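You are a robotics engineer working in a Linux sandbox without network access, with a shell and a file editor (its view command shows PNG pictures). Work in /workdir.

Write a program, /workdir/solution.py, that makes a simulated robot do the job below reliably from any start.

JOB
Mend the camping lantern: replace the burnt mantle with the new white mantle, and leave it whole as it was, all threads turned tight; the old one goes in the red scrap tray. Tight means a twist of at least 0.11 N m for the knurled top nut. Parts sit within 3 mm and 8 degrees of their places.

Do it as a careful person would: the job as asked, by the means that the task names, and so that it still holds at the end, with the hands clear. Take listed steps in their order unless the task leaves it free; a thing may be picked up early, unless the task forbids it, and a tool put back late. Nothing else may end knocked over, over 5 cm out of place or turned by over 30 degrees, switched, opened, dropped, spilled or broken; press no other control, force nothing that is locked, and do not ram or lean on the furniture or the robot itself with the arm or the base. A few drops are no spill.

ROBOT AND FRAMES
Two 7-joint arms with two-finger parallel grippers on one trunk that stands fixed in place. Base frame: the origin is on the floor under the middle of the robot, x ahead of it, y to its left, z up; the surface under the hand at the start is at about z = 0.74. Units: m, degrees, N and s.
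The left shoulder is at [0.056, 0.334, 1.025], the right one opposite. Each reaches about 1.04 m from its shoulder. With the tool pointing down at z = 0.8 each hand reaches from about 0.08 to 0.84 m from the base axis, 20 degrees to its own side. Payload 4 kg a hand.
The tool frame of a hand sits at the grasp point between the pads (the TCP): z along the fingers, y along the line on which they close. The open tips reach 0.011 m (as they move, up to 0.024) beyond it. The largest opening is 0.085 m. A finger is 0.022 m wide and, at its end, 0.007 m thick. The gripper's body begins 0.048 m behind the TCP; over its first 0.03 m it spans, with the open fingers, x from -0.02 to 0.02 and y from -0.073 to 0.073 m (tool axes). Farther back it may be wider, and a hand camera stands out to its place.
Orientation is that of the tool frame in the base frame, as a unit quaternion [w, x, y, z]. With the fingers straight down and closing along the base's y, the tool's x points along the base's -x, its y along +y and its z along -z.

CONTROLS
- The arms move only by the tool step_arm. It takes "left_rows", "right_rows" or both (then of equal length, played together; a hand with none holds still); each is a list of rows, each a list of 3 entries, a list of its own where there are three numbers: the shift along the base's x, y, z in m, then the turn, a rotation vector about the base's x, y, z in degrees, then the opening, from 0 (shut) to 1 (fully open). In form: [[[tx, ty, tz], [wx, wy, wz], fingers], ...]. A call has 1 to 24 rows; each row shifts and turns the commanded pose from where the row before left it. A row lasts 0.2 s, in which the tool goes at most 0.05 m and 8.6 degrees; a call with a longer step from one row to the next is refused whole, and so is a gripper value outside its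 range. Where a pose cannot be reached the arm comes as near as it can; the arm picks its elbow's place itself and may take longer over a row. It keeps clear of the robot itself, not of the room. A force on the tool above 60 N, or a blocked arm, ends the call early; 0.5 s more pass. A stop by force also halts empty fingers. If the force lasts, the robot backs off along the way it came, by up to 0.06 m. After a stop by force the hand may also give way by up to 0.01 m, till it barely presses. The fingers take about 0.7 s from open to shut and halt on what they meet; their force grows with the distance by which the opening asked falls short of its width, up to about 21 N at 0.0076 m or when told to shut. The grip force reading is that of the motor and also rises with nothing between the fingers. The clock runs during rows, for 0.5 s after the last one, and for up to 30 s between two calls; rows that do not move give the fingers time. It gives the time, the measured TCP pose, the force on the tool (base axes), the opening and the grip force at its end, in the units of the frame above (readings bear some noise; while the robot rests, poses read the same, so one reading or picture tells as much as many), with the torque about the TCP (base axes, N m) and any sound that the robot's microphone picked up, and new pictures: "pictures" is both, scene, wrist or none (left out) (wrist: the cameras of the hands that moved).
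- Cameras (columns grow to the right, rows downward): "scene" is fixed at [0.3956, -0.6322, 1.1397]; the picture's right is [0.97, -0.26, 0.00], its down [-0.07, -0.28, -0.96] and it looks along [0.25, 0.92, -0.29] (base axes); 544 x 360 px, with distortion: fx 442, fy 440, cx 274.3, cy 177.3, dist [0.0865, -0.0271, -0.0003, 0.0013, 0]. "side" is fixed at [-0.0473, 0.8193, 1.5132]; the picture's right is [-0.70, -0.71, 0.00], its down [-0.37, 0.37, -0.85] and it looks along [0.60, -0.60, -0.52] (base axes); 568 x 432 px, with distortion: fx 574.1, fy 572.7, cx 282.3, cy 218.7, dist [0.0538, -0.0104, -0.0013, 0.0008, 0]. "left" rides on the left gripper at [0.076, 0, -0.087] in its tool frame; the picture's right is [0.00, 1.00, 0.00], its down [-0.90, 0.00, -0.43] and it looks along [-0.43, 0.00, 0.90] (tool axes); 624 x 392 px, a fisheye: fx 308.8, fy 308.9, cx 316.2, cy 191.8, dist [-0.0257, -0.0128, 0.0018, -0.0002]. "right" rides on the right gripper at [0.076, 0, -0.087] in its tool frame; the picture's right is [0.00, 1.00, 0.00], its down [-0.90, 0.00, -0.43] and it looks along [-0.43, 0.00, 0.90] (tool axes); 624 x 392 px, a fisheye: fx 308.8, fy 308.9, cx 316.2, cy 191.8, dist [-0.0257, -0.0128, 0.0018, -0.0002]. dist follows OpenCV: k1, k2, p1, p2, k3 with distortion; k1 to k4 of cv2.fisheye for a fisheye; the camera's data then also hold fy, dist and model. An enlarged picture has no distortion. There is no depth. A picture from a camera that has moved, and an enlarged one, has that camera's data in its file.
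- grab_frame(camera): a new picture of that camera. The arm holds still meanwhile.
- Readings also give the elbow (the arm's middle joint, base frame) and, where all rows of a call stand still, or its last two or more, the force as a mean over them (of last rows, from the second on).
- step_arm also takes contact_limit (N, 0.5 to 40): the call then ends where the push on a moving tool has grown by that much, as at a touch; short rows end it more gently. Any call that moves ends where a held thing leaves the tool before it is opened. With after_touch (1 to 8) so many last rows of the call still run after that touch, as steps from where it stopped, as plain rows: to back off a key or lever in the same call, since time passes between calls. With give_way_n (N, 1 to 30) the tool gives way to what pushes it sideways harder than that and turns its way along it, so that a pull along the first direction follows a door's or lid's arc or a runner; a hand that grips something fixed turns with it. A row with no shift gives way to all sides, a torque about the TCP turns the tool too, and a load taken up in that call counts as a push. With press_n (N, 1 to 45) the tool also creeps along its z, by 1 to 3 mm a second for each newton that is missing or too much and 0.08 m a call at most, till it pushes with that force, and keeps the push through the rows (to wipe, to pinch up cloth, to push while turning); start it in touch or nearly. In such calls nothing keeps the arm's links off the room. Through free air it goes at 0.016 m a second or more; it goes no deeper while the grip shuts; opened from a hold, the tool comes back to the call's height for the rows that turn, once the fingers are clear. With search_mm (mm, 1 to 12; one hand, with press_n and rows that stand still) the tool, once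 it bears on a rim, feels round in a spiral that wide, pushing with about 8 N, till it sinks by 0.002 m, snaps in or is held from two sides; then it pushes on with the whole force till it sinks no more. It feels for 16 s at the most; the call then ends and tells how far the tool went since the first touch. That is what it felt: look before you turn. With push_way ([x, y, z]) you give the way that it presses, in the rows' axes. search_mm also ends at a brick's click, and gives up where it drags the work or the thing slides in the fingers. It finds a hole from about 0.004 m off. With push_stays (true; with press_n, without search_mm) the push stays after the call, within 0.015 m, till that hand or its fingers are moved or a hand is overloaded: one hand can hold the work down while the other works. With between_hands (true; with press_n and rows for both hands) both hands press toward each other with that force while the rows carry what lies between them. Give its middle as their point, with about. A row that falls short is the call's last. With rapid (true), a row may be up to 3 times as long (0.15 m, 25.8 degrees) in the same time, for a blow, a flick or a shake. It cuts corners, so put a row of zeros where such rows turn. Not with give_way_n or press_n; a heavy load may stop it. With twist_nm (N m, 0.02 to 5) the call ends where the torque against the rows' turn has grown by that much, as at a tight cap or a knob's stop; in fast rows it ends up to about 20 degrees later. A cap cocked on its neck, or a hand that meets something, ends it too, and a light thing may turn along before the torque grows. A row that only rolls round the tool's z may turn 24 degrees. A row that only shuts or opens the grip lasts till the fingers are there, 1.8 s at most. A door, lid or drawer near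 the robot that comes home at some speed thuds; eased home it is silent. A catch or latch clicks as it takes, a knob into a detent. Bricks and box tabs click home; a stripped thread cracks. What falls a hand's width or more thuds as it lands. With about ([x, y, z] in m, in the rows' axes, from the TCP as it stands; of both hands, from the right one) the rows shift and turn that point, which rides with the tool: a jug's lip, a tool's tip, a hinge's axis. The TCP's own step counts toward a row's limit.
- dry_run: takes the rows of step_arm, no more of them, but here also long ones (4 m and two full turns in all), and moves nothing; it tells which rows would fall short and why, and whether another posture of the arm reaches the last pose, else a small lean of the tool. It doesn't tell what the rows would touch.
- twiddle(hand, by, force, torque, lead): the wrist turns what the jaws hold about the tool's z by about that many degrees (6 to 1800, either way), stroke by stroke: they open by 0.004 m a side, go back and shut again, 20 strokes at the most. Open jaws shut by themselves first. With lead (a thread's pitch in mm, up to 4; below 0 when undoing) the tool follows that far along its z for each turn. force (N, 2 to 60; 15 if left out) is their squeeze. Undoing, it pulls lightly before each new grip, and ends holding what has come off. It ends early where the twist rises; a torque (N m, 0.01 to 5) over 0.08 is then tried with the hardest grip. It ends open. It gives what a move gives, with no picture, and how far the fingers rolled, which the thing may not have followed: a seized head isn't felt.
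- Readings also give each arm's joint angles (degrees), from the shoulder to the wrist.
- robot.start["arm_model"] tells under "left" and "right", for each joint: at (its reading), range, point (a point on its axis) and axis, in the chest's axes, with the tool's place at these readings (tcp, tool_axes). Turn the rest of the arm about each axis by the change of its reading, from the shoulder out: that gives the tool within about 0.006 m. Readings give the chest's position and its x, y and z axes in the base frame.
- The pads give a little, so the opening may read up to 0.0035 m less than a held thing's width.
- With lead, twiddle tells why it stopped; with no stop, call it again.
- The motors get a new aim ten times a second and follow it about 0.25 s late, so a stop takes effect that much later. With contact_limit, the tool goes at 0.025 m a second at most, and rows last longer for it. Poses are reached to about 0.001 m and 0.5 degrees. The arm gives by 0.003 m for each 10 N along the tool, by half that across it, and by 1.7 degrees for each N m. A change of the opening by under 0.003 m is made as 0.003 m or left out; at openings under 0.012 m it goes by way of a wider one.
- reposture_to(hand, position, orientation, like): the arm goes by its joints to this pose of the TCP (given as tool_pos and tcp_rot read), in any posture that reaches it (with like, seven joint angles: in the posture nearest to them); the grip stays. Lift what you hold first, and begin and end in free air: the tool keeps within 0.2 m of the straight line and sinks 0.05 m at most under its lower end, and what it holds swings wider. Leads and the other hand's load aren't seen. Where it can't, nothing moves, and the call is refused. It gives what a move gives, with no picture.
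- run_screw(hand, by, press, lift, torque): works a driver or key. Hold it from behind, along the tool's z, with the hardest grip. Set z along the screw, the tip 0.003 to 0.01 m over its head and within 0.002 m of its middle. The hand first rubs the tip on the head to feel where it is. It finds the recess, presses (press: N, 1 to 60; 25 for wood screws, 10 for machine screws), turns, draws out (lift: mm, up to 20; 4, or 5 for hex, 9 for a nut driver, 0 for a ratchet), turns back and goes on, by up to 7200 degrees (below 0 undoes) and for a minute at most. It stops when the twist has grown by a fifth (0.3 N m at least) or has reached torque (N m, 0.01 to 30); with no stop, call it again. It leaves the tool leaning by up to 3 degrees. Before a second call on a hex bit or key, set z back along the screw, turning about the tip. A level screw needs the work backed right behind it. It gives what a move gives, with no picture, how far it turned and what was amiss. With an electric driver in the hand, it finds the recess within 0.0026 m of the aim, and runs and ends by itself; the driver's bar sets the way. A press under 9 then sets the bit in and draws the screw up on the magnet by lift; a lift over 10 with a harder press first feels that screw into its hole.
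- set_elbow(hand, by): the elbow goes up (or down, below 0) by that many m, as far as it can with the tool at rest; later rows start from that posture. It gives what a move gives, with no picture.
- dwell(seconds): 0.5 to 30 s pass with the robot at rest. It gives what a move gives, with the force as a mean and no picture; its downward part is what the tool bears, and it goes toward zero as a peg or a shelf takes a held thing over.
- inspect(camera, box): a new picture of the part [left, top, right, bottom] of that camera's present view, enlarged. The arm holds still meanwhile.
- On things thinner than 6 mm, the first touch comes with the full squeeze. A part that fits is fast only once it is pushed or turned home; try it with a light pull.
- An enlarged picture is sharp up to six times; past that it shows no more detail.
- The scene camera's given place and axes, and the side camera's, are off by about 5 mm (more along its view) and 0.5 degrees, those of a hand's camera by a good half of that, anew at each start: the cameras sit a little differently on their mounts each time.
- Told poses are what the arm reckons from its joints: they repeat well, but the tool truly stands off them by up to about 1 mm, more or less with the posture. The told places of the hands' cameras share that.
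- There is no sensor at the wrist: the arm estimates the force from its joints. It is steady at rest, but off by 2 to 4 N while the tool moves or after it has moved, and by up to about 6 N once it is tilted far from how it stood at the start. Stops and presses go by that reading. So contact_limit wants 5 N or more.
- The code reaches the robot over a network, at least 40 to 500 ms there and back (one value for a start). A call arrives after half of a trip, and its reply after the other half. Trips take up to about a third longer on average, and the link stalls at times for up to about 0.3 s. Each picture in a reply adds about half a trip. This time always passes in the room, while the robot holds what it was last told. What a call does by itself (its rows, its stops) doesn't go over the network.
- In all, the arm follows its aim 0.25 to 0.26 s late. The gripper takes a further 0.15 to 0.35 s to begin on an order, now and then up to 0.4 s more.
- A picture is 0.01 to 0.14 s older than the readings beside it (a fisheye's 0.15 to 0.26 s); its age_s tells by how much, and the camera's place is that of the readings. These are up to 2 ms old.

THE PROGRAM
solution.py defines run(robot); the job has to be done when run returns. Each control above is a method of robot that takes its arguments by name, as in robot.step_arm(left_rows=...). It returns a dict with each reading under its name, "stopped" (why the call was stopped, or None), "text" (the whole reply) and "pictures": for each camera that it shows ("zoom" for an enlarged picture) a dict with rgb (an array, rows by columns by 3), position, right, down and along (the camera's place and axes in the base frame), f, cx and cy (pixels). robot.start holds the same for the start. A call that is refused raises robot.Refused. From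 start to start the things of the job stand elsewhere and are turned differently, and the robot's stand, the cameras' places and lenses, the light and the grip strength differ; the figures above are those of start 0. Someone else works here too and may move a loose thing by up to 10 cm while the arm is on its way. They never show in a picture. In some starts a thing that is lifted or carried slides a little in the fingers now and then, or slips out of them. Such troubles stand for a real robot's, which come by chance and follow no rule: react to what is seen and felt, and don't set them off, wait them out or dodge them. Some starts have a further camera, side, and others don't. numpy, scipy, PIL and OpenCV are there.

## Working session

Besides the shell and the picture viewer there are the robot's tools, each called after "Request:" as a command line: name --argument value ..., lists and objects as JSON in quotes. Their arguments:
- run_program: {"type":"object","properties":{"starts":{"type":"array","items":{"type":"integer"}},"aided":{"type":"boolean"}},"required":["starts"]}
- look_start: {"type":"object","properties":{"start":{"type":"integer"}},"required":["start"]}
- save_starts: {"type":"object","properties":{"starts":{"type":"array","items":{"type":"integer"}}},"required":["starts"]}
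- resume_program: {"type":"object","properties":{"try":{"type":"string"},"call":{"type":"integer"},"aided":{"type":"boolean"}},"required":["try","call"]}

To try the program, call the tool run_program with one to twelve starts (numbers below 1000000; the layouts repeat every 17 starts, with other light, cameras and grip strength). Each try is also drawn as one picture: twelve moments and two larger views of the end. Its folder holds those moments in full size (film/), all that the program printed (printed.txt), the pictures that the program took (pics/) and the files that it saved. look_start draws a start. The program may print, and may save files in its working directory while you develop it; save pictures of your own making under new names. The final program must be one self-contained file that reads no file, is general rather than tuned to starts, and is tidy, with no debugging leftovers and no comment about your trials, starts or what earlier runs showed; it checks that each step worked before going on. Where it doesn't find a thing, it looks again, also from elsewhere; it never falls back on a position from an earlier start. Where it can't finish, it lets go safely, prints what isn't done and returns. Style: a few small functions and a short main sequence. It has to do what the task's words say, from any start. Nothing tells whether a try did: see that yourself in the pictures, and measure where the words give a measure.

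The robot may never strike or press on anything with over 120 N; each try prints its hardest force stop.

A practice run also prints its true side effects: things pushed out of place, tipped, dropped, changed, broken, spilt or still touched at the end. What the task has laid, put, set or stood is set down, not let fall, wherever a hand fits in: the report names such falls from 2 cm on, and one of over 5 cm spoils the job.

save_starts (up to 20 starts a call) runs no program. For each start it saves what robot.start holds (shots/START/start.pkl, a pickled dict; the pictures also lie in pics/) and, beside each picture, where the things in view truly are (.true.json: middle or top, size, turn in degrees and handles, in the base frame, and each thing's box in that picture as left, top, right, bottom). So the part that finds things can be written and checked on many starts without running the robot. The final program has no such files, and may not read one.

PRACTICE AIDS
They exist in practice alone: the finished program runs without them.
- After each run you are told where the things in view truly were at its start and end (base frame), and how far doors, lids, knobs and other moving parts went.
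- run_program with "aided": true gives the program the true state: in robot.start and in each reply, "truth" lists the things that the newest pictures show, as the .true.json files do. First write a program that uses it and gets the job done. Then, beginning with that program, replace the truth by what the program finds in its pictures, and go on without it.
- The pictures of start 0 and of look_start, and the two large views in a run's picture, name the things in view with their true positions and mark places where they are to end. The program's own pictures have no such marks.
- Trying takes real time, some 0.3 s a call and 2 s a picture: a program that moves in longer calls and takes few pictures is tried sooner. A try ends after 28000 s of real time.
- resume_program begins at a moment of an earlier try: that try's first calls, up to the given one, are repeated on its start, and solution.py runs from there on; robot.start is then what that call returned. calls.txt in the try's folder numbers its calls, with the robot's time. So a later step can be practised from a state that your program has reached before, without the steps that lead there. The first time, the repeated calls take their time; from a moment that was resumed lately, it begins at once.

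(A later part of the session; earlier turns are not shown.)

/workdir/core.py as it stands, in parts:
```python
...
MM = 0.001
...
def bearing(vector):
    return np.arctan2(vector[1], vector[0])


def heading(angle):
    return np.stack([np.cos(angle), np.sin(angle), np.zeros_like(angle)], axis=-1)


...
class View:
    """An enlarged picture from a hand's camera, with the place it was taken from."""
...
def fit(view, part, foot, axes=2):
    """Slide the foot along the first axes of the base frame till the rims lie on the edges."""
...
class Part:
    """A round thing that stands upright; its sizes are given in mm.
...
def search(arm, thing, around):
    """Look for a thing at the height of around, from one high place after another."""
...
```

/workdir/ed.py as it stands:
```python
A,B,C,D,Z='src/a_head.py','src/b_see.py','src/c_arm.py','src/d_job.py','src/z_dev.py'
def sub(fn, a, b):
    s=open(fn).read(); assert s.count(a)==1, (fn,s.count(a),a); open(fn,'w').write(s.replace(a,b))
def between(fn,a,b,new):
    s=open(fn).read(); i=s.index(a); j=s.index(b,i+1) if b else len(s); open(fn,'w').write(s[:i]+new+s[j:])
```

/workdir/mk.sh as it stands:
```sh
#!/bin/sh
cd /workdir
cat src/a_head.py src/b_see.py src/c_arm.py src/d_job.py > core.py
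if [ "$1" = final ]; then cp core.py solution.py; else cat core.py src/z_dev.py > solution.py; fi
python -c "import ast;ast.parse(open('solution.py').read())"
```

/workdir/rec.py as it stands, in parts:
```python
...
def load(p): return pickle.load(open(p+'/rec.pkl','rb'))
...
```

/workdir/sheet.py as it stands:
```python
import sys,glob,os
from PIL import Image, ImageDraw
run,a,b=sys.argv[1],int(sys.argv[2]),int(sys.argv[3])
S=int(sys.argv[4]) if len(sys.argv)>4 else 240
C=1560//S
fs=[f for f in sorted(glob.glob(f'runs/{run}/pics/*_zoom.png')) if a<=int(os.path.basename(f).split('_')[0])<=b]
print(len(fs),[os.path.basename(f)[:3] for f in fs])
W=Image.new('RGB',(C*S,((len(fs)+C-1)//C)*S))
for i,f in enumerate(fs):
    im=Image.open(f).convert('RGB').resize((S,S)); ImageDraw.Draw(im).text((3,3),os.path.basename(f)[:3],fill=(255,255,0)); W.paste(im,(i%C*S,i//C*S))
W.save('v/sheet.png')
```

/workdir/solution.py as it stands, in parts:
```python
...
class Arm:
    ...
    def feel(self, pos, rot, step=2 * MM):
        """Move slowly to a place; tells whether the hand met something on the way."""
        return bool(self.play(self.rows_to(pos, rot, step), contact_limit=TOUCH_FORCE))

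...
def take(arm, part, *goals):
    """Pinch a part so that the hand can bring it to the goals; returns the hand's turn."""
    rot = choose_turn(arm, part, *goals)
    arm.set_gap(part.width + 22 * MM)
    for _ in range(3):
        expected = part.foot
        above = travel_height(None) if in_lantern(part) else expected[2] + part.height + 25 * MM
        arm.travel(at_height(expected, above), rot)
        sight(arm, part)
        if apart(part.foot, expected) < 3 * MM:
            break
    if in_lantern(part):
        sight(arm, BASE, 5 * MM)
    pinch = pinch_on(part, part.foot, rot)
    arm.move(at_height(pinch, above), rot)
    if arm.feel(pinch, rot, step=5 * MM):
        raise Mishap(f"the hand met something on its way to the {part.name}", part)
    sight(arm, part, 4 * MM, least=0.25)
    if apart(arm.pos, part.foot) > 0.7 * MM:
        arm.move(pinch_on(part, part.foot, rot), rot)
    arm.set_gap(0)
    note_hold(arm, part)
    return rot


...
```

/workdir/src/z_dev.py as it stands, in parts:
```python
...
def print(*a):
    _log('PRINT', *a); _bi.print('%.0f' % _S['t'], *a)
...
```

```bash
cd /workdir && cat > bias.py <<'E'
import re,glob,numpy as np
from collections import defaultdict
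E=defaultdict(list); F=defaultdict(list); att=[]
for f in sorted(glob.glob('runs/01[67]_*/log.txt')+glob.glob('runs/02[14]_*/log.txt')):
    L=open(f).read().split('\n'); cur=None; yaw=None; held=None
    for i,l in enumerate(L):
        m=re.search(r' take (.*)$',l)
        if m: cur=m.group(1).strip()
        m=re.search(r'turn yaw (-?\d+)',l)
        if m: yaw=np.radians(float(m.group(1)))
        elif ' turn [' in l: yaw=None
        m=re.search(r'spot (.*?) span (\d+) sc ([\d.]+) \[(.*?)\].*err \[(.*?)\]',l)
        if m and yaw is not None:
            e=np.array(m.group(5).split(),float); z=float(m.group(4).split()[2])
            c,s=np.cos(yaw),np.sin(yaw); r=[c*e[0]+s*e[1],-s*e[0]+c*e[1],e[0],e[1]]
            if np.hypot(*e)<3:
                if m.group(1)=='lantern base' and m.group(2)=='8': E['base, holding '+cur].append(r)
                if m.group(1)=='lantern base' and m.group(2)=='5': E['base, taking '+cur].append(r)
                if m.group(2)=='4' and z>880: E['held '+cur].append(r)
                if m.group(2)=='10' and 790<z<900: E['mounted '+cur].append(r)
        if ' END ' in l:
            T={k:np.array([float(a),float(b)]) for k,a,b in re.findall(r'(\w+?)T\((-?\d+) (-?\d+)',l)}
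            for k in ('globe','white','hood','shield','nut'):
                d=T[k]-T['nut' if k!='nut' else 'base']
                if np.hypot(*d)<3: F[k].append(d)
for k,v in sorted(E.items()): v=np.array(v); print('%-30s n=%3d along,across,x,y mean'%(k,len(v)),v.mean(0).round(2),'sd',v.std(0).round(2))
for k,v in F.items(): v=np.array(v); print(k,len(v),v.mean(0).round(2),v.std(0).round(2))
E
python bias.py
for f in runs/01[67]_*/log.txt runs/02[14]_*/log.txt; do echo -n "$(grep -c 'spot heat shield span 4.* 9[01][0-9]\.' $f) "; done; echo; for f in runs/01[67]_*/log.txt runs/02[14]_*/log.txt; do echo -n "$(grep -c 'spot globe span 4.* 9[01][0-9]\.' $f) "; done
```

```text
base, holding globe            n= 27 along,across,x,y mean [ 0.49 -0.04  0.49  0.17] sd [0.47 0.53 0.46 0.51]
base, holding heat shield      n= 29 along,across,x,y mean [0.29 0.02 0.26 0.11] sd [0.47 0.39 0.47 0.4 ]
base, holding hood             n= 27 along,across,x,y mean [0.47 0.09 0.45 0.21] sd [0.52 0.49 0.48 0.51]
base, holding top nut          n= 25 along,across,x,y mean [ 0.4  -0.02  0.42  0.1 ] sd [0.44 0.47 0.45 0.43]
base, holding white mantle     n= 21 along,across,x,y mean [0.29 0.08 0.28 0.18] sd [0.48 0.44 0.47 0.43]
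base, taking burnt mantle      n=  3 along,across,x,y mean [ 0.63 -0.1   0.63  0.07] sd [0.23 0.24 0.21 0.26]
base, taking globe             n= 25 along,across,x,y mean [ 0.25 -0.02  0.21  0.07] sd [0.44 0.58 0.4  0.61]
base, taking heat shield       n= 27 along,across,x,y mean [0.23 0.05 0.18 0.15] sd [0.44 0.49 0.43 0.51]
base, taking hood              n= 26 along,across,x,y mean [0.29 0.08 0.24 0.18] sd [0.51 0.48 0.51 0.49]
held globe                     n= 30 along,across,x,y mean [-0.06 -0.05 -0.   -0.03] sd [0.62 0.58 0.54 0.66]
held heat shield               n= 33 along,across,x,y mean [0.15 0.02 0.15 0.08] sd [0.71 0.5  0.7  0.52]
held hood                      n= 27 along,across,x,y mean [-0.01  0.04  0.01  0.07] sd [0.48 0.51 0.48 0.51]
held top nut                   n= 25 along,across,x,y mean [0.07 0.02 0.1  0.06] sd [0.39 0.37 0.36 0.39]
held white mantle              n= 22 along,across,x,y mean [-0.23  0.25 -0.25  0.17] sd [0.32 0.55 0.37 0.54]
mounted globe                  n= 25 along,across,x,y mean [0.17 0.09 0.11 0.19] sd [0.55 0.33 0.47 0.42]
mounted heat shield            n= 26 along,across,x,y mean [0.17 0.19 0.12 0.23] sd [0.32 0.44 0.33 0.43]
mounted hood                   n= 25 along,across,x,y mean [0.26 0.04 0.26 0.14] sd [0.51 0.49 0.49 0.49]
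mounted top nut                n= 25 along,across,x,y mean [-0.16  0.16 -0.17  0.15] sd [0.43 0.36 0.41 0.38]
mounted white mantle           n= 21 along,across,x,y mean [-0.08  0.08 -0.09  0.05] sd [0.46 0.53 0.45 0.55]
globe 26 [0.62 0.08] [0.56 0.47]
white 26 [ 0.19 -0.04] [0.56 0.52]
hood 26 [0.19 0.04] [0.68 0.52]
shield 26 [ 0.19 -0.04] [0.73 0.52]
nut 26 [0. 0.] [0. 0.]
2 1 1 1 1 1 1 3 0 1 2 1 1 1 1 1 1 1 1 1 4 1 1 1 1 1 1 
2 1 1 1 1 1 1 1 0 1 1 1 2 1 1 1 1 1 1 1 1 1 1 1 1 1 4 
```

```bash
cd /workdir && cat > bias2.py <<'E'
import re,glob,pickle,numpy as np,cv2
from core import *
D=[]
for f in sorted(glob.glob('runs/01[67]_*/log.txt')+glob.glob('runs/02[14]_*/log.txt')):
    try: R={r['n']:r for r in pickle.load(open(f.replace('log.txt','rec.pkl'),'rb'))}
    except Exception: continue
    cur=None
    for l in open(f):
        m=re.search(r' take (.*)$',l)
        if m: cur=m.group(1).strip()
        m=re.match(r' *(\d+) .*spot lantern base span 8 sc [\d.]+ \[(.*?)\]',l)
        if m and int(m.group(1)) in R:
            r=R[int(m.group(1))]
            t=[v for k,v in r['truth'].items() if 'base' in k][0]
            D.append((f,cur,r,np.array(m.group(2).split(),float)*MM,np.array(t['centre'])))
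V=[]
for f,cur,r,foot,t in D:
    v=View(dict(rgb=cv2.imdecode(r['jpg'],1),f=r['f'],cx=r['cx'],cy=r['cy']),r['pos'],Rot.from_quat(r['quat']),r['gap'],r['mount'])
    V.append((cur,v,foot,t))
def test(rims,only=None):
    P=Part('b',52,66,0,0,0,rims); E=[]
    for cur,v,foot,t in V:
        if only and cur not in only: continue
        e=(fit(v,P,foot)-t)[:2]/MM; a=heading(bearing(foot-v.eye))
        E.append([e@a[:2],e[1]*a[0]-e[0]*a[1]])
    E=np.array(E); print(rims,only or '',len(E),'mean',E.mean(0).round(2),'sd',E.std(0).round(2))
test([(31.9, 65.6, 50), (46, 34, 70), (52.7, 6, 50)])
for r in [(31.9, 65.6, 50), (46, 34, 70), (52.7, 6, 50)]: test([r])
test([(31.6, 65.6, 50), (45.7, 34, 70), (52.4, 6, 50)])
test([(31.9, 65.6, 180)],('globe','white mantle'))
test([(31.9, 65.6, 180), (28.8, 65, 180)],('globe','white mantle'))
test([(31.9, 65.6, 50), (46, 34, 70), (52.7, 6, 50)],('globe','white mantle'))
test([(31.9, 65.6, 80), (46, 34, 70), (52.7, 6, 50)])
E
python bias2.py
```

```text
[(31.9, 65.6, 50), (46, 34, 70), (52.7, 6, 50)]  137 mean [0.4  0.03] sd [0.49 0.49]
[(31.9, 65.6, 50)]  137 mean [0.3  0.06] sd [0.45 0.48]
[(46, 34, 70)]  137 mean [0.53 0.02] sd [0.48 0.48]
[(52.7, 6, 50)]  137 mean [0.4  0.01] sd [0.57 0.56]
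[(31.6, 65.6, 50), (45.7, 34, 70), (52.4, 6, 50)]  137 mean [0.05 0.05] sd [0.48 0.49]
[(31.9, 65.6, 180)] ('globe', 'white mantle') 54 mean [0.31 0.05] sd [0.44 0.49]
[(31.9, 65.6, 180), (28.8, 65, 180)] ('globe', 'white mantle') 54 mean [0.28 0.06] sd [0.44 0.5 ]
[(31.9, 65.6, 50), (46, 34, 70), (52.7, 6, 50)] ('globe', 'white mantle') 54 mean [0.42 0.01] sd [0.47 0.51]
[(31.9, 65.6, 80), (46, 34, 70), (52.7, 6, 50)]  137 mean [0.43 0.05] sd [0.49 0.49]
```

```bash
cd /workdir && cat > e1.py <<'E'
from ed import *
sub(B, "[(31.9, 65.6, 50), (46, 34, 70), (52.7, 6, 50)]", "[(31.6, 65.6, 50), (45.7, 34, 70), (52.4, 6, 50)]")
sub(B, "[(31.9, 65.6, 180), (28.8, 65, 180)]", "[(31.6, 65.6, 180), (28.8, 65, 180)]")
sub(D, "    if arm.feel(pinch, rot, step=5 * MM):\n", "    if arm.feel(pinch, rot, step=5 * MM) and arm.pos[2] > pinch[2] + 2 * MM:\n")
E
python e1.py && ./mk.sh final && diff keep_final_v1.py solution.py; cp solution.py keep_final_v2.py
```

```text
363,364c363,364
< BASE = Part("lantern base", 52, 66, 0, 0, 0, [(31.9, 65.6, 50), (46, 34, 70), (52.7, 6, 50)])
< RING = Part("globe's ring", 52, 66, 0, 0, 0, [(31.9, 65.6, 180), (28.8, 65, 180)])
---
> BASE = Part("lantern base", 52, 66, 0, 0, 0, [(31.6, 65.6, 50), (45.7, 34, 70), (52.4, 6, 50)])
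> RING = Part("globe's ring", 52, 66, 0, 0, 0, [(31.6, 65.6, 180), (28.8, 65, 180)])
680c680
<     if arm.feel(pinch, rot, step=5 * MM):
---
>     if arm.feel(pinch, rot, step=5 * MM) and arm.pos[2] > pinch[2] + 2 * MM:
```

Request:
run_program --starts '[306,307,308,309,310,311,312,313,314,315,316,317]' --aided false

```text
start 306: the program ran to its end; ended at 984 s after 342 calls; force stops 0; side effects: none; picture: runs/030_start306/film.png
truly, at the start (base frame, m): lantern base middle [0.604, 0.16, 0.818], turned -125.0 degrees; white mantle middle [0.527, -0.077, 0.758], turned 105.0 degrees; lantern globe middle [0.604, 0.16, 0.828], turned -125.0 degrees; heat shield middle [0.604, 0.16, 0.86], turned -125.0 degrees; lantern hood middle [0.604, 0.16, 0.876], turned -125.0 degrees; knurled top nut middle [0.604, 0.16, 0.897], turned -125.0 degrees; burnt mantle middle [0.604, 0.16, 0.824], turned -125.0 degrees; red scrap tray top [0.69, -0.07, 0.744], turned -90.0 degrees; red scrap tray middle [0.69, -0.07, 0.752], turned -90.0 degrees
truly, at the end (base frame, m): lantern base middle [0.605, 0.16, 0.818], turned -125.0 degrees; white mantle middle [0.605, 0.16, 0.824], turned 104.0 degrees; lantern globe middle [0.604, 0.158, 0.828], turned -124.0 degrees; heat shield middle [0.605, 0.159, 0.86], turned -125.0 degrees; lantern hood middle [0.605, 0.16, 0.876], turned -125.0 degrees; knurled top nut middle [0.605, 0.16, 0.897], turned -47.0 degrees; burnt mantle middle [0.691, -0.071, 0.762], turned -125.0 degrees; red scrap tray top [0.69, -0.07, 0.744], turned -90.0 degrees
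The lantern is mended.

start 307: the program ran to its end; ended at 900 s after 329 calls; force stops 0; side effects: none; picture: runs/030_start307/film.png
truly, at the start (base frame, m): lantern base middle [0.672, 0.126, 0.818], turned -72.0 degrees; white mantle middle [0.46, 0.133, 0.758], turned 68.0 degrees; lantern globe middle [0.672, 0.126, 0.828], turned -72.0 degrees; heat shield middle [0.672, 0.126, 0.86], turned -72.0 degrees; lantern hood middle [0.672, 0.126, 0.876], turned -72.0 degrees; knurled top nut middle [0.672, 0.126, 0.897], turned -72.0 degrees; burnt mantle middle [0.673, 0.126, 0.824], turned -72.0 degrees; red scrap tray top [0.664, -0.098, 0.744], turned -80.0 degrees; red scrap tray middle [0.664, -0.098, 0.752], turned -80.0 degrees
truly, at the end (base frame, m): lantern base middle [0.673, 0.127, 0.818], turned -72.0 degrees; white mantle middle [0.673, 0.127, 0.824], turned 68.0 degrees; lantern globe middle [0.673, 0.127, 0.828], turned -72.0 degrees; heat shield middle [0.672, 0.127, 0.86], turned -73.0 degrees; lantern hood middle [0.672, 0.127, 0.876], turned -72.0 degrees; knurled top nut middle [0.673, 0.127, 0.897], turned 162.0 degrees; burnt mantle middle [0.667, -0.099, 0.762], turned -72.0 degrees; red scrap tray top [0.664, -0.098, 0.744], turned -80.0 degrees
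The lantern is mended.

start 308: the program ran to its end; ended at 1037 s after 415 calls; force stops 0; side effects: none; picture: runs/030_start308/film.png
truly, at the start (base frame, m): lantern base middle [0.615, 0.065, 0.818], turned -103.0 degrees; white mantle middle [0.729, 0.08, 0.758], turned 66.0 degrees; lantern globe middle [0.615, 0.065, 0.828], turned -103.0 degrees; heat shield middle [0.615, 0.065, 0.86], turned -103.0 degrees; lantern hood middle [0.615, 0.065, 0.876], turned -103.0 degrees; knurled top nut middle [0.615, 0.065, 0.897], turned -103.0 degrees; burnt mantle middle [0.615, 0.065, 0.824], turned -103.0 degrees; red scrap tray top [0.775, -0.061, 0.744], turned -106.0 degrees
truly, at the end (base frame, m): lantern base middle [0.615, 0.065, 0.818], turned -103.0 degrees; white mantle middle [0.615, 0.065, 0.824], turned -112.0 degrees; lantern globe middle [0.615, 0.065, 0.828], turned -105.0 degrees; heat shield middle [0.615, 0.065, 0.86], turned -114.0 degrees; lantern hood middle [0.614, 0.066, 0.876], turned -114.0 degrees; knurled top nut middle [0.615, 0.065, 0.897], turned 106.0 degrees; burnt mantle middle [0.777, -0.06, 0.762], turned -104.0 degrees; red scrap tray top [0.775, -0.061, 0.744], turned -106.0 degrees
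Trying again: the heat shield slipped out of the fingers.
Trying again: the white mantle slipped out of the fingers.
The lantern is mended.

start 309: the program ran to its end; ended at 899 s after 374 calls; force stops 0; side effects: none; picture: runs/030_start309/film.png
truly, at the start (base frame, m): lantern base middle [0.599, 0.161, 0.818], turned -161.0 degrees; white mantle middle [0.71, 0.03, 0.758], turned -35.0 degrees; lantern globe middle [0.599, 0.161, 0.828], turned -161.0 degrees; heat shield middle [0.599, 0.161, 0.86], turned -161.0 degrees; lantern hood middle [0.599, 0.161, 0.876], turned -161.0 degrees; knurled top nut middle [0.599, 0.161, 0.897], turned -161.0 degrees; burnt mantle middle [0.599, 0.161, 0.824], turned -161.0 degrees; red scrap tray top [0.69, -0.12, 0.744], turned -90.0 degrees; red scrap tray middle [0.69, -0.12, 0.752], turned -90.0 degrees
truly, at the end (base frame, m): lantern base middle [0.6, 0.162, 0.818], turned -161.0 degrees; white mantle middle [0.6, 0.162, 0.824], turned -35.0 degrees; lantern globe middle [0.6, 0.161, 0.828], turned -161.0 degrees; heat shield middle [0.6, 0.161, 0.86], turned -161.0 degrees; lantern hood middle [0.6, 0.162, 0.876], turned -161.0 degrees; knurled top nut middle [0.6, 0.162, 0.897], turned -75.0 degrees; burnt mantle middle [0.692, -0.122, 0.762], turned -161.0 degrees; red scrap tray top [0.69, -0.12, 0.744], turned -90.0 degrees
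The lantern is mended.

start 310: the program ran to its end; ended at 998 s after 417 calls; force stops 0; side effects: none; picture: runs/030_start310/film.png
truly, at the start (base frame, m): lantern base middle [0.567, 0.043, 0.818], turned -24.0 degrees; white mantle middle [0.705, -0.045, 0.758], turned -26.0 degrees; lantern globe middle [0.567, 0.043, 0.828], turned -24.0 degrees; heat shield middle [0.567, 0.043, 0.86], turned -24.0 degrees; lantern hood middle [0.567, 0.043, 0.876], turned -24.0 degrees; knurled top nut middle [0.567, 0.043, 0.897], turned -24.0 degrees; burnt mantle middle [0.567, 0.043, 0.824], turned -24.0 degrees; red scrap tray top [0.739, 0.076, 0.744], turned 72.0 degrees
truly, at the end (base frame, m): lantern base middle [0.567, 0.043, 0.818], turned -25.0 degrees; white mantle middle [0.567, 0.043, 0.824], turned -22.0 degrees; lantern globe middle [0.567, 0.043, 0.828], turned -21.0 degrees; heat shield middle [0.567, 0.042, 0.86], turned -156.0 degrees; lantern hood middle [0.567, 0.042, 0.876], turned -23.0 degrees; knurled top nut middle [0.567, 0.043, 0.897], turned 140.0 degrees; burnt mantle middle [0.741, 0.076, 0.762], turned -25.0 degrees; red scrap tray top [0.739, 0.076, 0.744], turned 72.0 degrees
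Trying again: the heat shield slipped out of the fingers.
Trying again: the heat shield slipped out of the fingers.
Trying again: the fingers did not get the heat shield.
The lantern is mended.

start 311: the program ran to its end; ended at 850 s after 332 calls; force stops 0; side effects: none; picture: runs/030_start311/film.png
truly, at the start (base frame, m): lantern base middle [0.567, 0.235, 0.818], turned -174.0 degrees; white mantle middle [0.694, 0.197, 0.758], turned -49.0 degrees; lantern globe middle [0.567, 0.235, 0.828], turned -174.0 degrees; heat shield middle [0.567, 0.235, 0.86], turned -174.0 degrees; lantern hood middle [0.567, 0.235, 0.876], turned -174.0 degrees; knurled top nut middle [0.567, 0.235, 0.897], turned -174.0 degrees; burnt mantle middle [0.567, 0.235, 0.824], turned -174.0 degrees; red scrap tray top [0.65, -0.02, 0.744], turned -8.0 degrees; red scrap tray middle [0.65, -0.02, 0.752], turned -8.0 degrees
truly, at the end (base frame, m): lantern base middle [0.567, 0.236, 0.818], turned -174.0 degrees; white mantle middle [0.568, 0.235, 0.824], turned -52.0 degrees; lantern globe middle [0.567, 0.236, 0.828], turned -175.0 degrees; heat shield middle [0.567, 0.236, 0.86], turned -173.0 degrees; lantern hood middle [0.567, 0.235, 0.876], turned -174.0 degrees; knurled top nut middle [0.567, 0.236, 0.897], turned -172.0 degrees; burnt mantle middle [0.651, -0.022, 0.762], turned -175.0 degrees; red scrap tray top [0.65, -0.02, 0.744], turned -8.0 degrees
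The lantern is mended.

start 312: the program ran to its end; ended at 903 s after 375 calls; force stops 0; side effects: none; picture: runs/030_start312/film.png
truly, at the start (base frame, m): lantern base middle [0.565, 0.18, 0.818], turned -163.0 degrees; white mantle middle [0.602, 0.078, 0.758], turned 37.0 degrees; lantern globe middle [0.565, 0.18, 0.828], turned -163.0 degrees; heat shield middle [0.565, 0.18, 0.86], turned -163.0 degrees; lantern hood middle [0.565, 0.18, 0.876], turned -163.0 degrees; knurled top nut middle [0.565, 0.18, 0.897], turned -163.0 degrees; burnt mantle middle [0.565, 0.18, 0.824], turned -163.0 degrees; red scrap tray top [0.646, -0.035, 0.744], turned -30.0 degrees; red scrap tray middle [0.646, -0.035, 0.752], turned -30.0 degrees; lantern leaflet middle [0.865, 0.297, 0.873], turned -89.0 degrees
truly, at the end (base frame, m): lantern base middle [0.565, 0.18, 0.818], turned -163.0 degrees; white mantle middle [0.564, 0.18, 0.824], turned 40.0 degrees; lantern globe middle [0.564, 0.18, 0.828], turned -112.0 degrees; heat shield middle [0.565, 0.18, 0.86], turned -162.0 degrees; lantern hood middle [0.565, 0.18, 0.876], turned -162.0 degrees; knurled top nut middle [0.565, 0.18, 0.897], turned -89.0 degrees; burnt mantle middle [0.646, -0.037, 0.762], turned -163.0 degrees; red scrap tray top [0.646, -0.035, 0.744], turned -30.0 degrees
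Trying again: the globe slipped out of the fingers.
Trying again: the hood is not where it was.
The lantern is mended.

start 313: the program ran to its end; ended at 910 s after 333 calls; force stops 0; side effects: none; picture: runs/030_start313/film.png
truly, at the start (base frame, m): lantern base middle [0.703, 0.148, 0.818], turned -49.0 degrees; white mantle middle [0.452, 0.009, 0.758], turned -120.0 degrees; lantern globe middle [0.703, 0.148, 0.828], turned -49.0 degrees; heat shield middle [0.703, 0.148, 0.86], turned -49.0 degrees; lantern hood middle [0.703, 0.148, 0.876], turned -49.0 degrees; knurled top nut middle [0.703, 0.148, 0.897], turned -49.0 degrees; burnt mantle middle [0.703, 0.148, 0.824], turned -49.0 degrees; red scrap tray top [0.69, -0.12, 0.744], turned -90.0 degrees
truly, at the end (base frame, m): lantern base middle [0.703, 0.148, 0.818], turned -48.0 degrees; white mantle middle [0.704, 0.148, 0.824], turned -120.0 degrees; lantern globe middle [0.704, 0.149, 0.828], turned -47.0 degrees; heat shield middle [0.702, 0.148, 0.86], turned -46.0 degrees; lantern hood middle [0.704, 0.149, 0.876], turned -49.0 degrees; knurled top nut middle [0.703, 0.148, 0.897], turned 95.0 degrees; burnt mantle middle [0.692, -0.121, 0.762], turned -52.0 degrees; red scrap tray top [0.69, -0.12, 0.744], turned -90.0 degrees
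The lantern is mended.

start 314: the program ran to its end; ended at 839 s after 321 calls; force stops 0; side effects: none; picture: runs/030_start314/film.png
truly, at the start (base frame, m): lantern base middle [0.605, -0.112, 0.818], turned -82.0 degrees; white mantle middle [0.565, -0.218, 0.758], turned -66.0 degrees; lantern globe middle [0.605, -0.112, 0.828], turned -82.0 degrees; heat shield middle [0.605, -0.112, 0.86], turned -82.0 degrees; lantern hood middle [0.605, -0.112, 0.876], turned -82.0 degrees; knurled top nut middle [0.605, -0.112, 0.897], turned -82.0 degrees; burnt mantle middle [0.605, -0.112, 0.824], turned -82.0 degrees; red scrap tray top [0.74, -0.22, 0.744], turned -90.0 degrees
truly, at the end (base frame, m): lantern base middle [0.605, -0.112, 0.818], turned -82.0 degrees; white mantle middle [0.605, -0.112, 0.824], turned -66.0 degrees; lantern globe middle [0.605, -0.112, 0.828], turned -82.0 degrees; heat shield middle [0.605, -0.112, 0.86], turned -83.0 degrees; lantern hood middle [0.605, -0.113, 0.876], turned -82.0 degrees; knurled top nut middle [0.605, -0.112, 0.897], turned -70.0 degrees; burnt mantle middle [0.742, -0.224, 0.762], turned -82.0 degrees; red scrap tray top [0.74, -0.22, 0.744], turned -90.0 degrees
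The lantern is mended.

start 315: the program ran to its end; ended at 841 s after 355 calls; force stops 0; side effects: none; picture: runs/030_start315/film.png
truly, at the start (base frame, m): lantern base middle [0.528, 0.104, 0.818], turned -77.0 degrees; white mantle middle [0.719, 0.187, 0.758], turned -91.0 degrees; lantern globe middle [0.528, 0.104, 0.828], turned -77.0 degrees; heat shield middle [0.528, 0.104, 0.86], turned -77.0 degrees; lantern hood middle [0.528, 0.104, 0.876], turned -77.0 degrees; knurled top nut middle [0.528, 0.104, 0.897], turned -77.0 degrees; burnt mantle middle [0.528, 0.104, 0.824], turned -77.0 degrees; red scrap tray top [0.675, -0.079, 0.744], turned -144.0 degrees
truly, at the end (base frame, m): lantern base middle [0.528, 0.104, 0.818], turned -77.0 degrees; white mantle middle [0.528, 0.104, 0.824], turned -98.0 degrees; lantern globe middle [0.529, 0.104, 0.828], turned -77.0 degrees; heat shield middle [0.529, 0.104, 0.86], turned -83.0 degrees; lantern hood middle [0.528, 0.104, 0.876], turned -77.0 degrees; knurled top nut middle [0.528, 0.104, 0.897], turned -14.0 degrees; burnt mantle middle [0.68, -0.08, 0.762], turned -69.0 degrees; red scrap tray top [0.675, -0.079, 0.744], turned -144.0 degrees
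The lantern is mended.

start 316: the program ran to its end; ended at 914 s after 360 calls; force stops 0; side effects: none; picture: runs/030_start316/film.png
truly, at the start (base frame, m): lantern base middle [0.675, 0.174, 0.818], turned -106.0 degrees; white mantle middle [0.504, -0.062, 0.758], turned -25.0 degrees; lantern globe middle [0.675, 0.174, 0.828], turned -106.0 degrees; heat shield middle [0.675, 0.174, 0.86], turned -106.0 degrees; lantern hood middle [0.675, 0.174, 0.876], turned -106.0 degrees; knurled top nut middle [0.675, 0.174, 0.897], turned -106.0 degrees; burnt mantle middle [0.675, 0.174, 0.824], turned -106.0 degrees; red scrap tray top [0.645, 0.004, 0.744], turned 3.0 degrees; red scrap tray middle [0.645, 0.004, 0.752], turned 3.0 degrees
truly, at the end (base frame, m): lantern base middle [0.675, 0.174, 0.818], turned -106.0 degrees; white mantle middle [0.675, 0.174, 0.824], turned -25.0 degrees; lantern globe middle [0.675, 0.174, 0.828], turned -107.0 degrees; heat shield middle [0.675, 0.175, 0.86], turned -100.0 degrees; lantern hood middle [0.675, 0.174, 0.876], turned -105.0 degrees; knurled top nut middle [0.675, 0.174, 0.897], turned -33.0 degrees; burnt mantle middle [0.647, 0.003, 0.762], turned -105.0 degrees; red scrap tray top [0.645, 0.004, 0.744], turned 3.0 degrees
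The lantern is mended.

start 317: the program ran to its end; ended at 988 s after 335 calls; force stops 0; side effects: none; picture: runs/030_start317/film.png
truly, at the start (base frame, m): lantern base middle [0.649, 0.128, 0.818], turned -55.0 degrees; white mantle middle [0.448, -0.007, 0.758], turned -131.0 degrees; lantern globe middle [0.649, 0.128, 0.828], turned -55.0 degrees; heat shield middle [0.649, 0.128, 0.86], turned -55.0 degrees; lantern hood middle [0.649, 0.128, 0.876], turned -55.0 degrees; knurled top nut middle [0.649, 0.128, 0.897], turned -55.0 degrees; burnt mantle middle [0.649, 0.128, 0.824], turned -55.0 degrees; red scrap tray top [0.69, -0.12, 0.744], turned -90.0 degrees; red scrap tray middle [0.69, -0.12, 0.752], turned -90.0 degrees
truly, at the end (base frame, m): lantern base middle [0.649, 0.128, 0.818], turned -55.0 degrees; white mantle middle [0.65, 0.129, 0.824], turned -131.0 degrees; lantern globe middle [0.651, 0.128, 0.828], turned -55.0 degrees; heat shield middle [0.65, 0.128, 0.86], turned -57.0 degrees; lantern hood middle [0.65, 0.129, 0.876], turned -53.0 degrees; knurled top nut middle [0.649, 0.128, 0.897], turned 65.0 degrees; burnt mantle middle [0.692, -0.121, 0.762], turned -54.0 degrees; red scrap tray top [0.69, -0.12, 0.744], turned -90.0 degrees
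The lantern is mended.
```

```bash
cd /workdir && cmp solution.py keep_final_v2.py && echo same && ls runs/030_start310/pics | grep zoom | tail -32 | tr '\n' ' ' && python sheet.py 030_start310 335 395 260
```

```text
same
387_zoom.json 387_zoom.png 389_zoom.json 389_zoom.png 392_zoom.json 392_zoom.png 393_zoom.json 393_zoom.png 399_zoom.json 399_zoom.png 402_zoom.json 402_zoom.png 404_zoom.json 404_zoom.png 406_zoom.json 406_zoom.png 415_zoom.json 415_zoom.png 417_zoom.json 417_zoom.png 424_zoom.json 424_zoom.png 426_zoom.json 426_zoom.png 433_zoom.json 433_zoom.png 435_zoom.json 435_zoom.png 441_zoom.json 441_zoom.png 443_zoom.json 443_zoom.png 18 ['340', '344', '347', '350', '353', '354', '360', '365', '368', '370', '373', '374', '380', '384', '387', '389', '392', '393']
```

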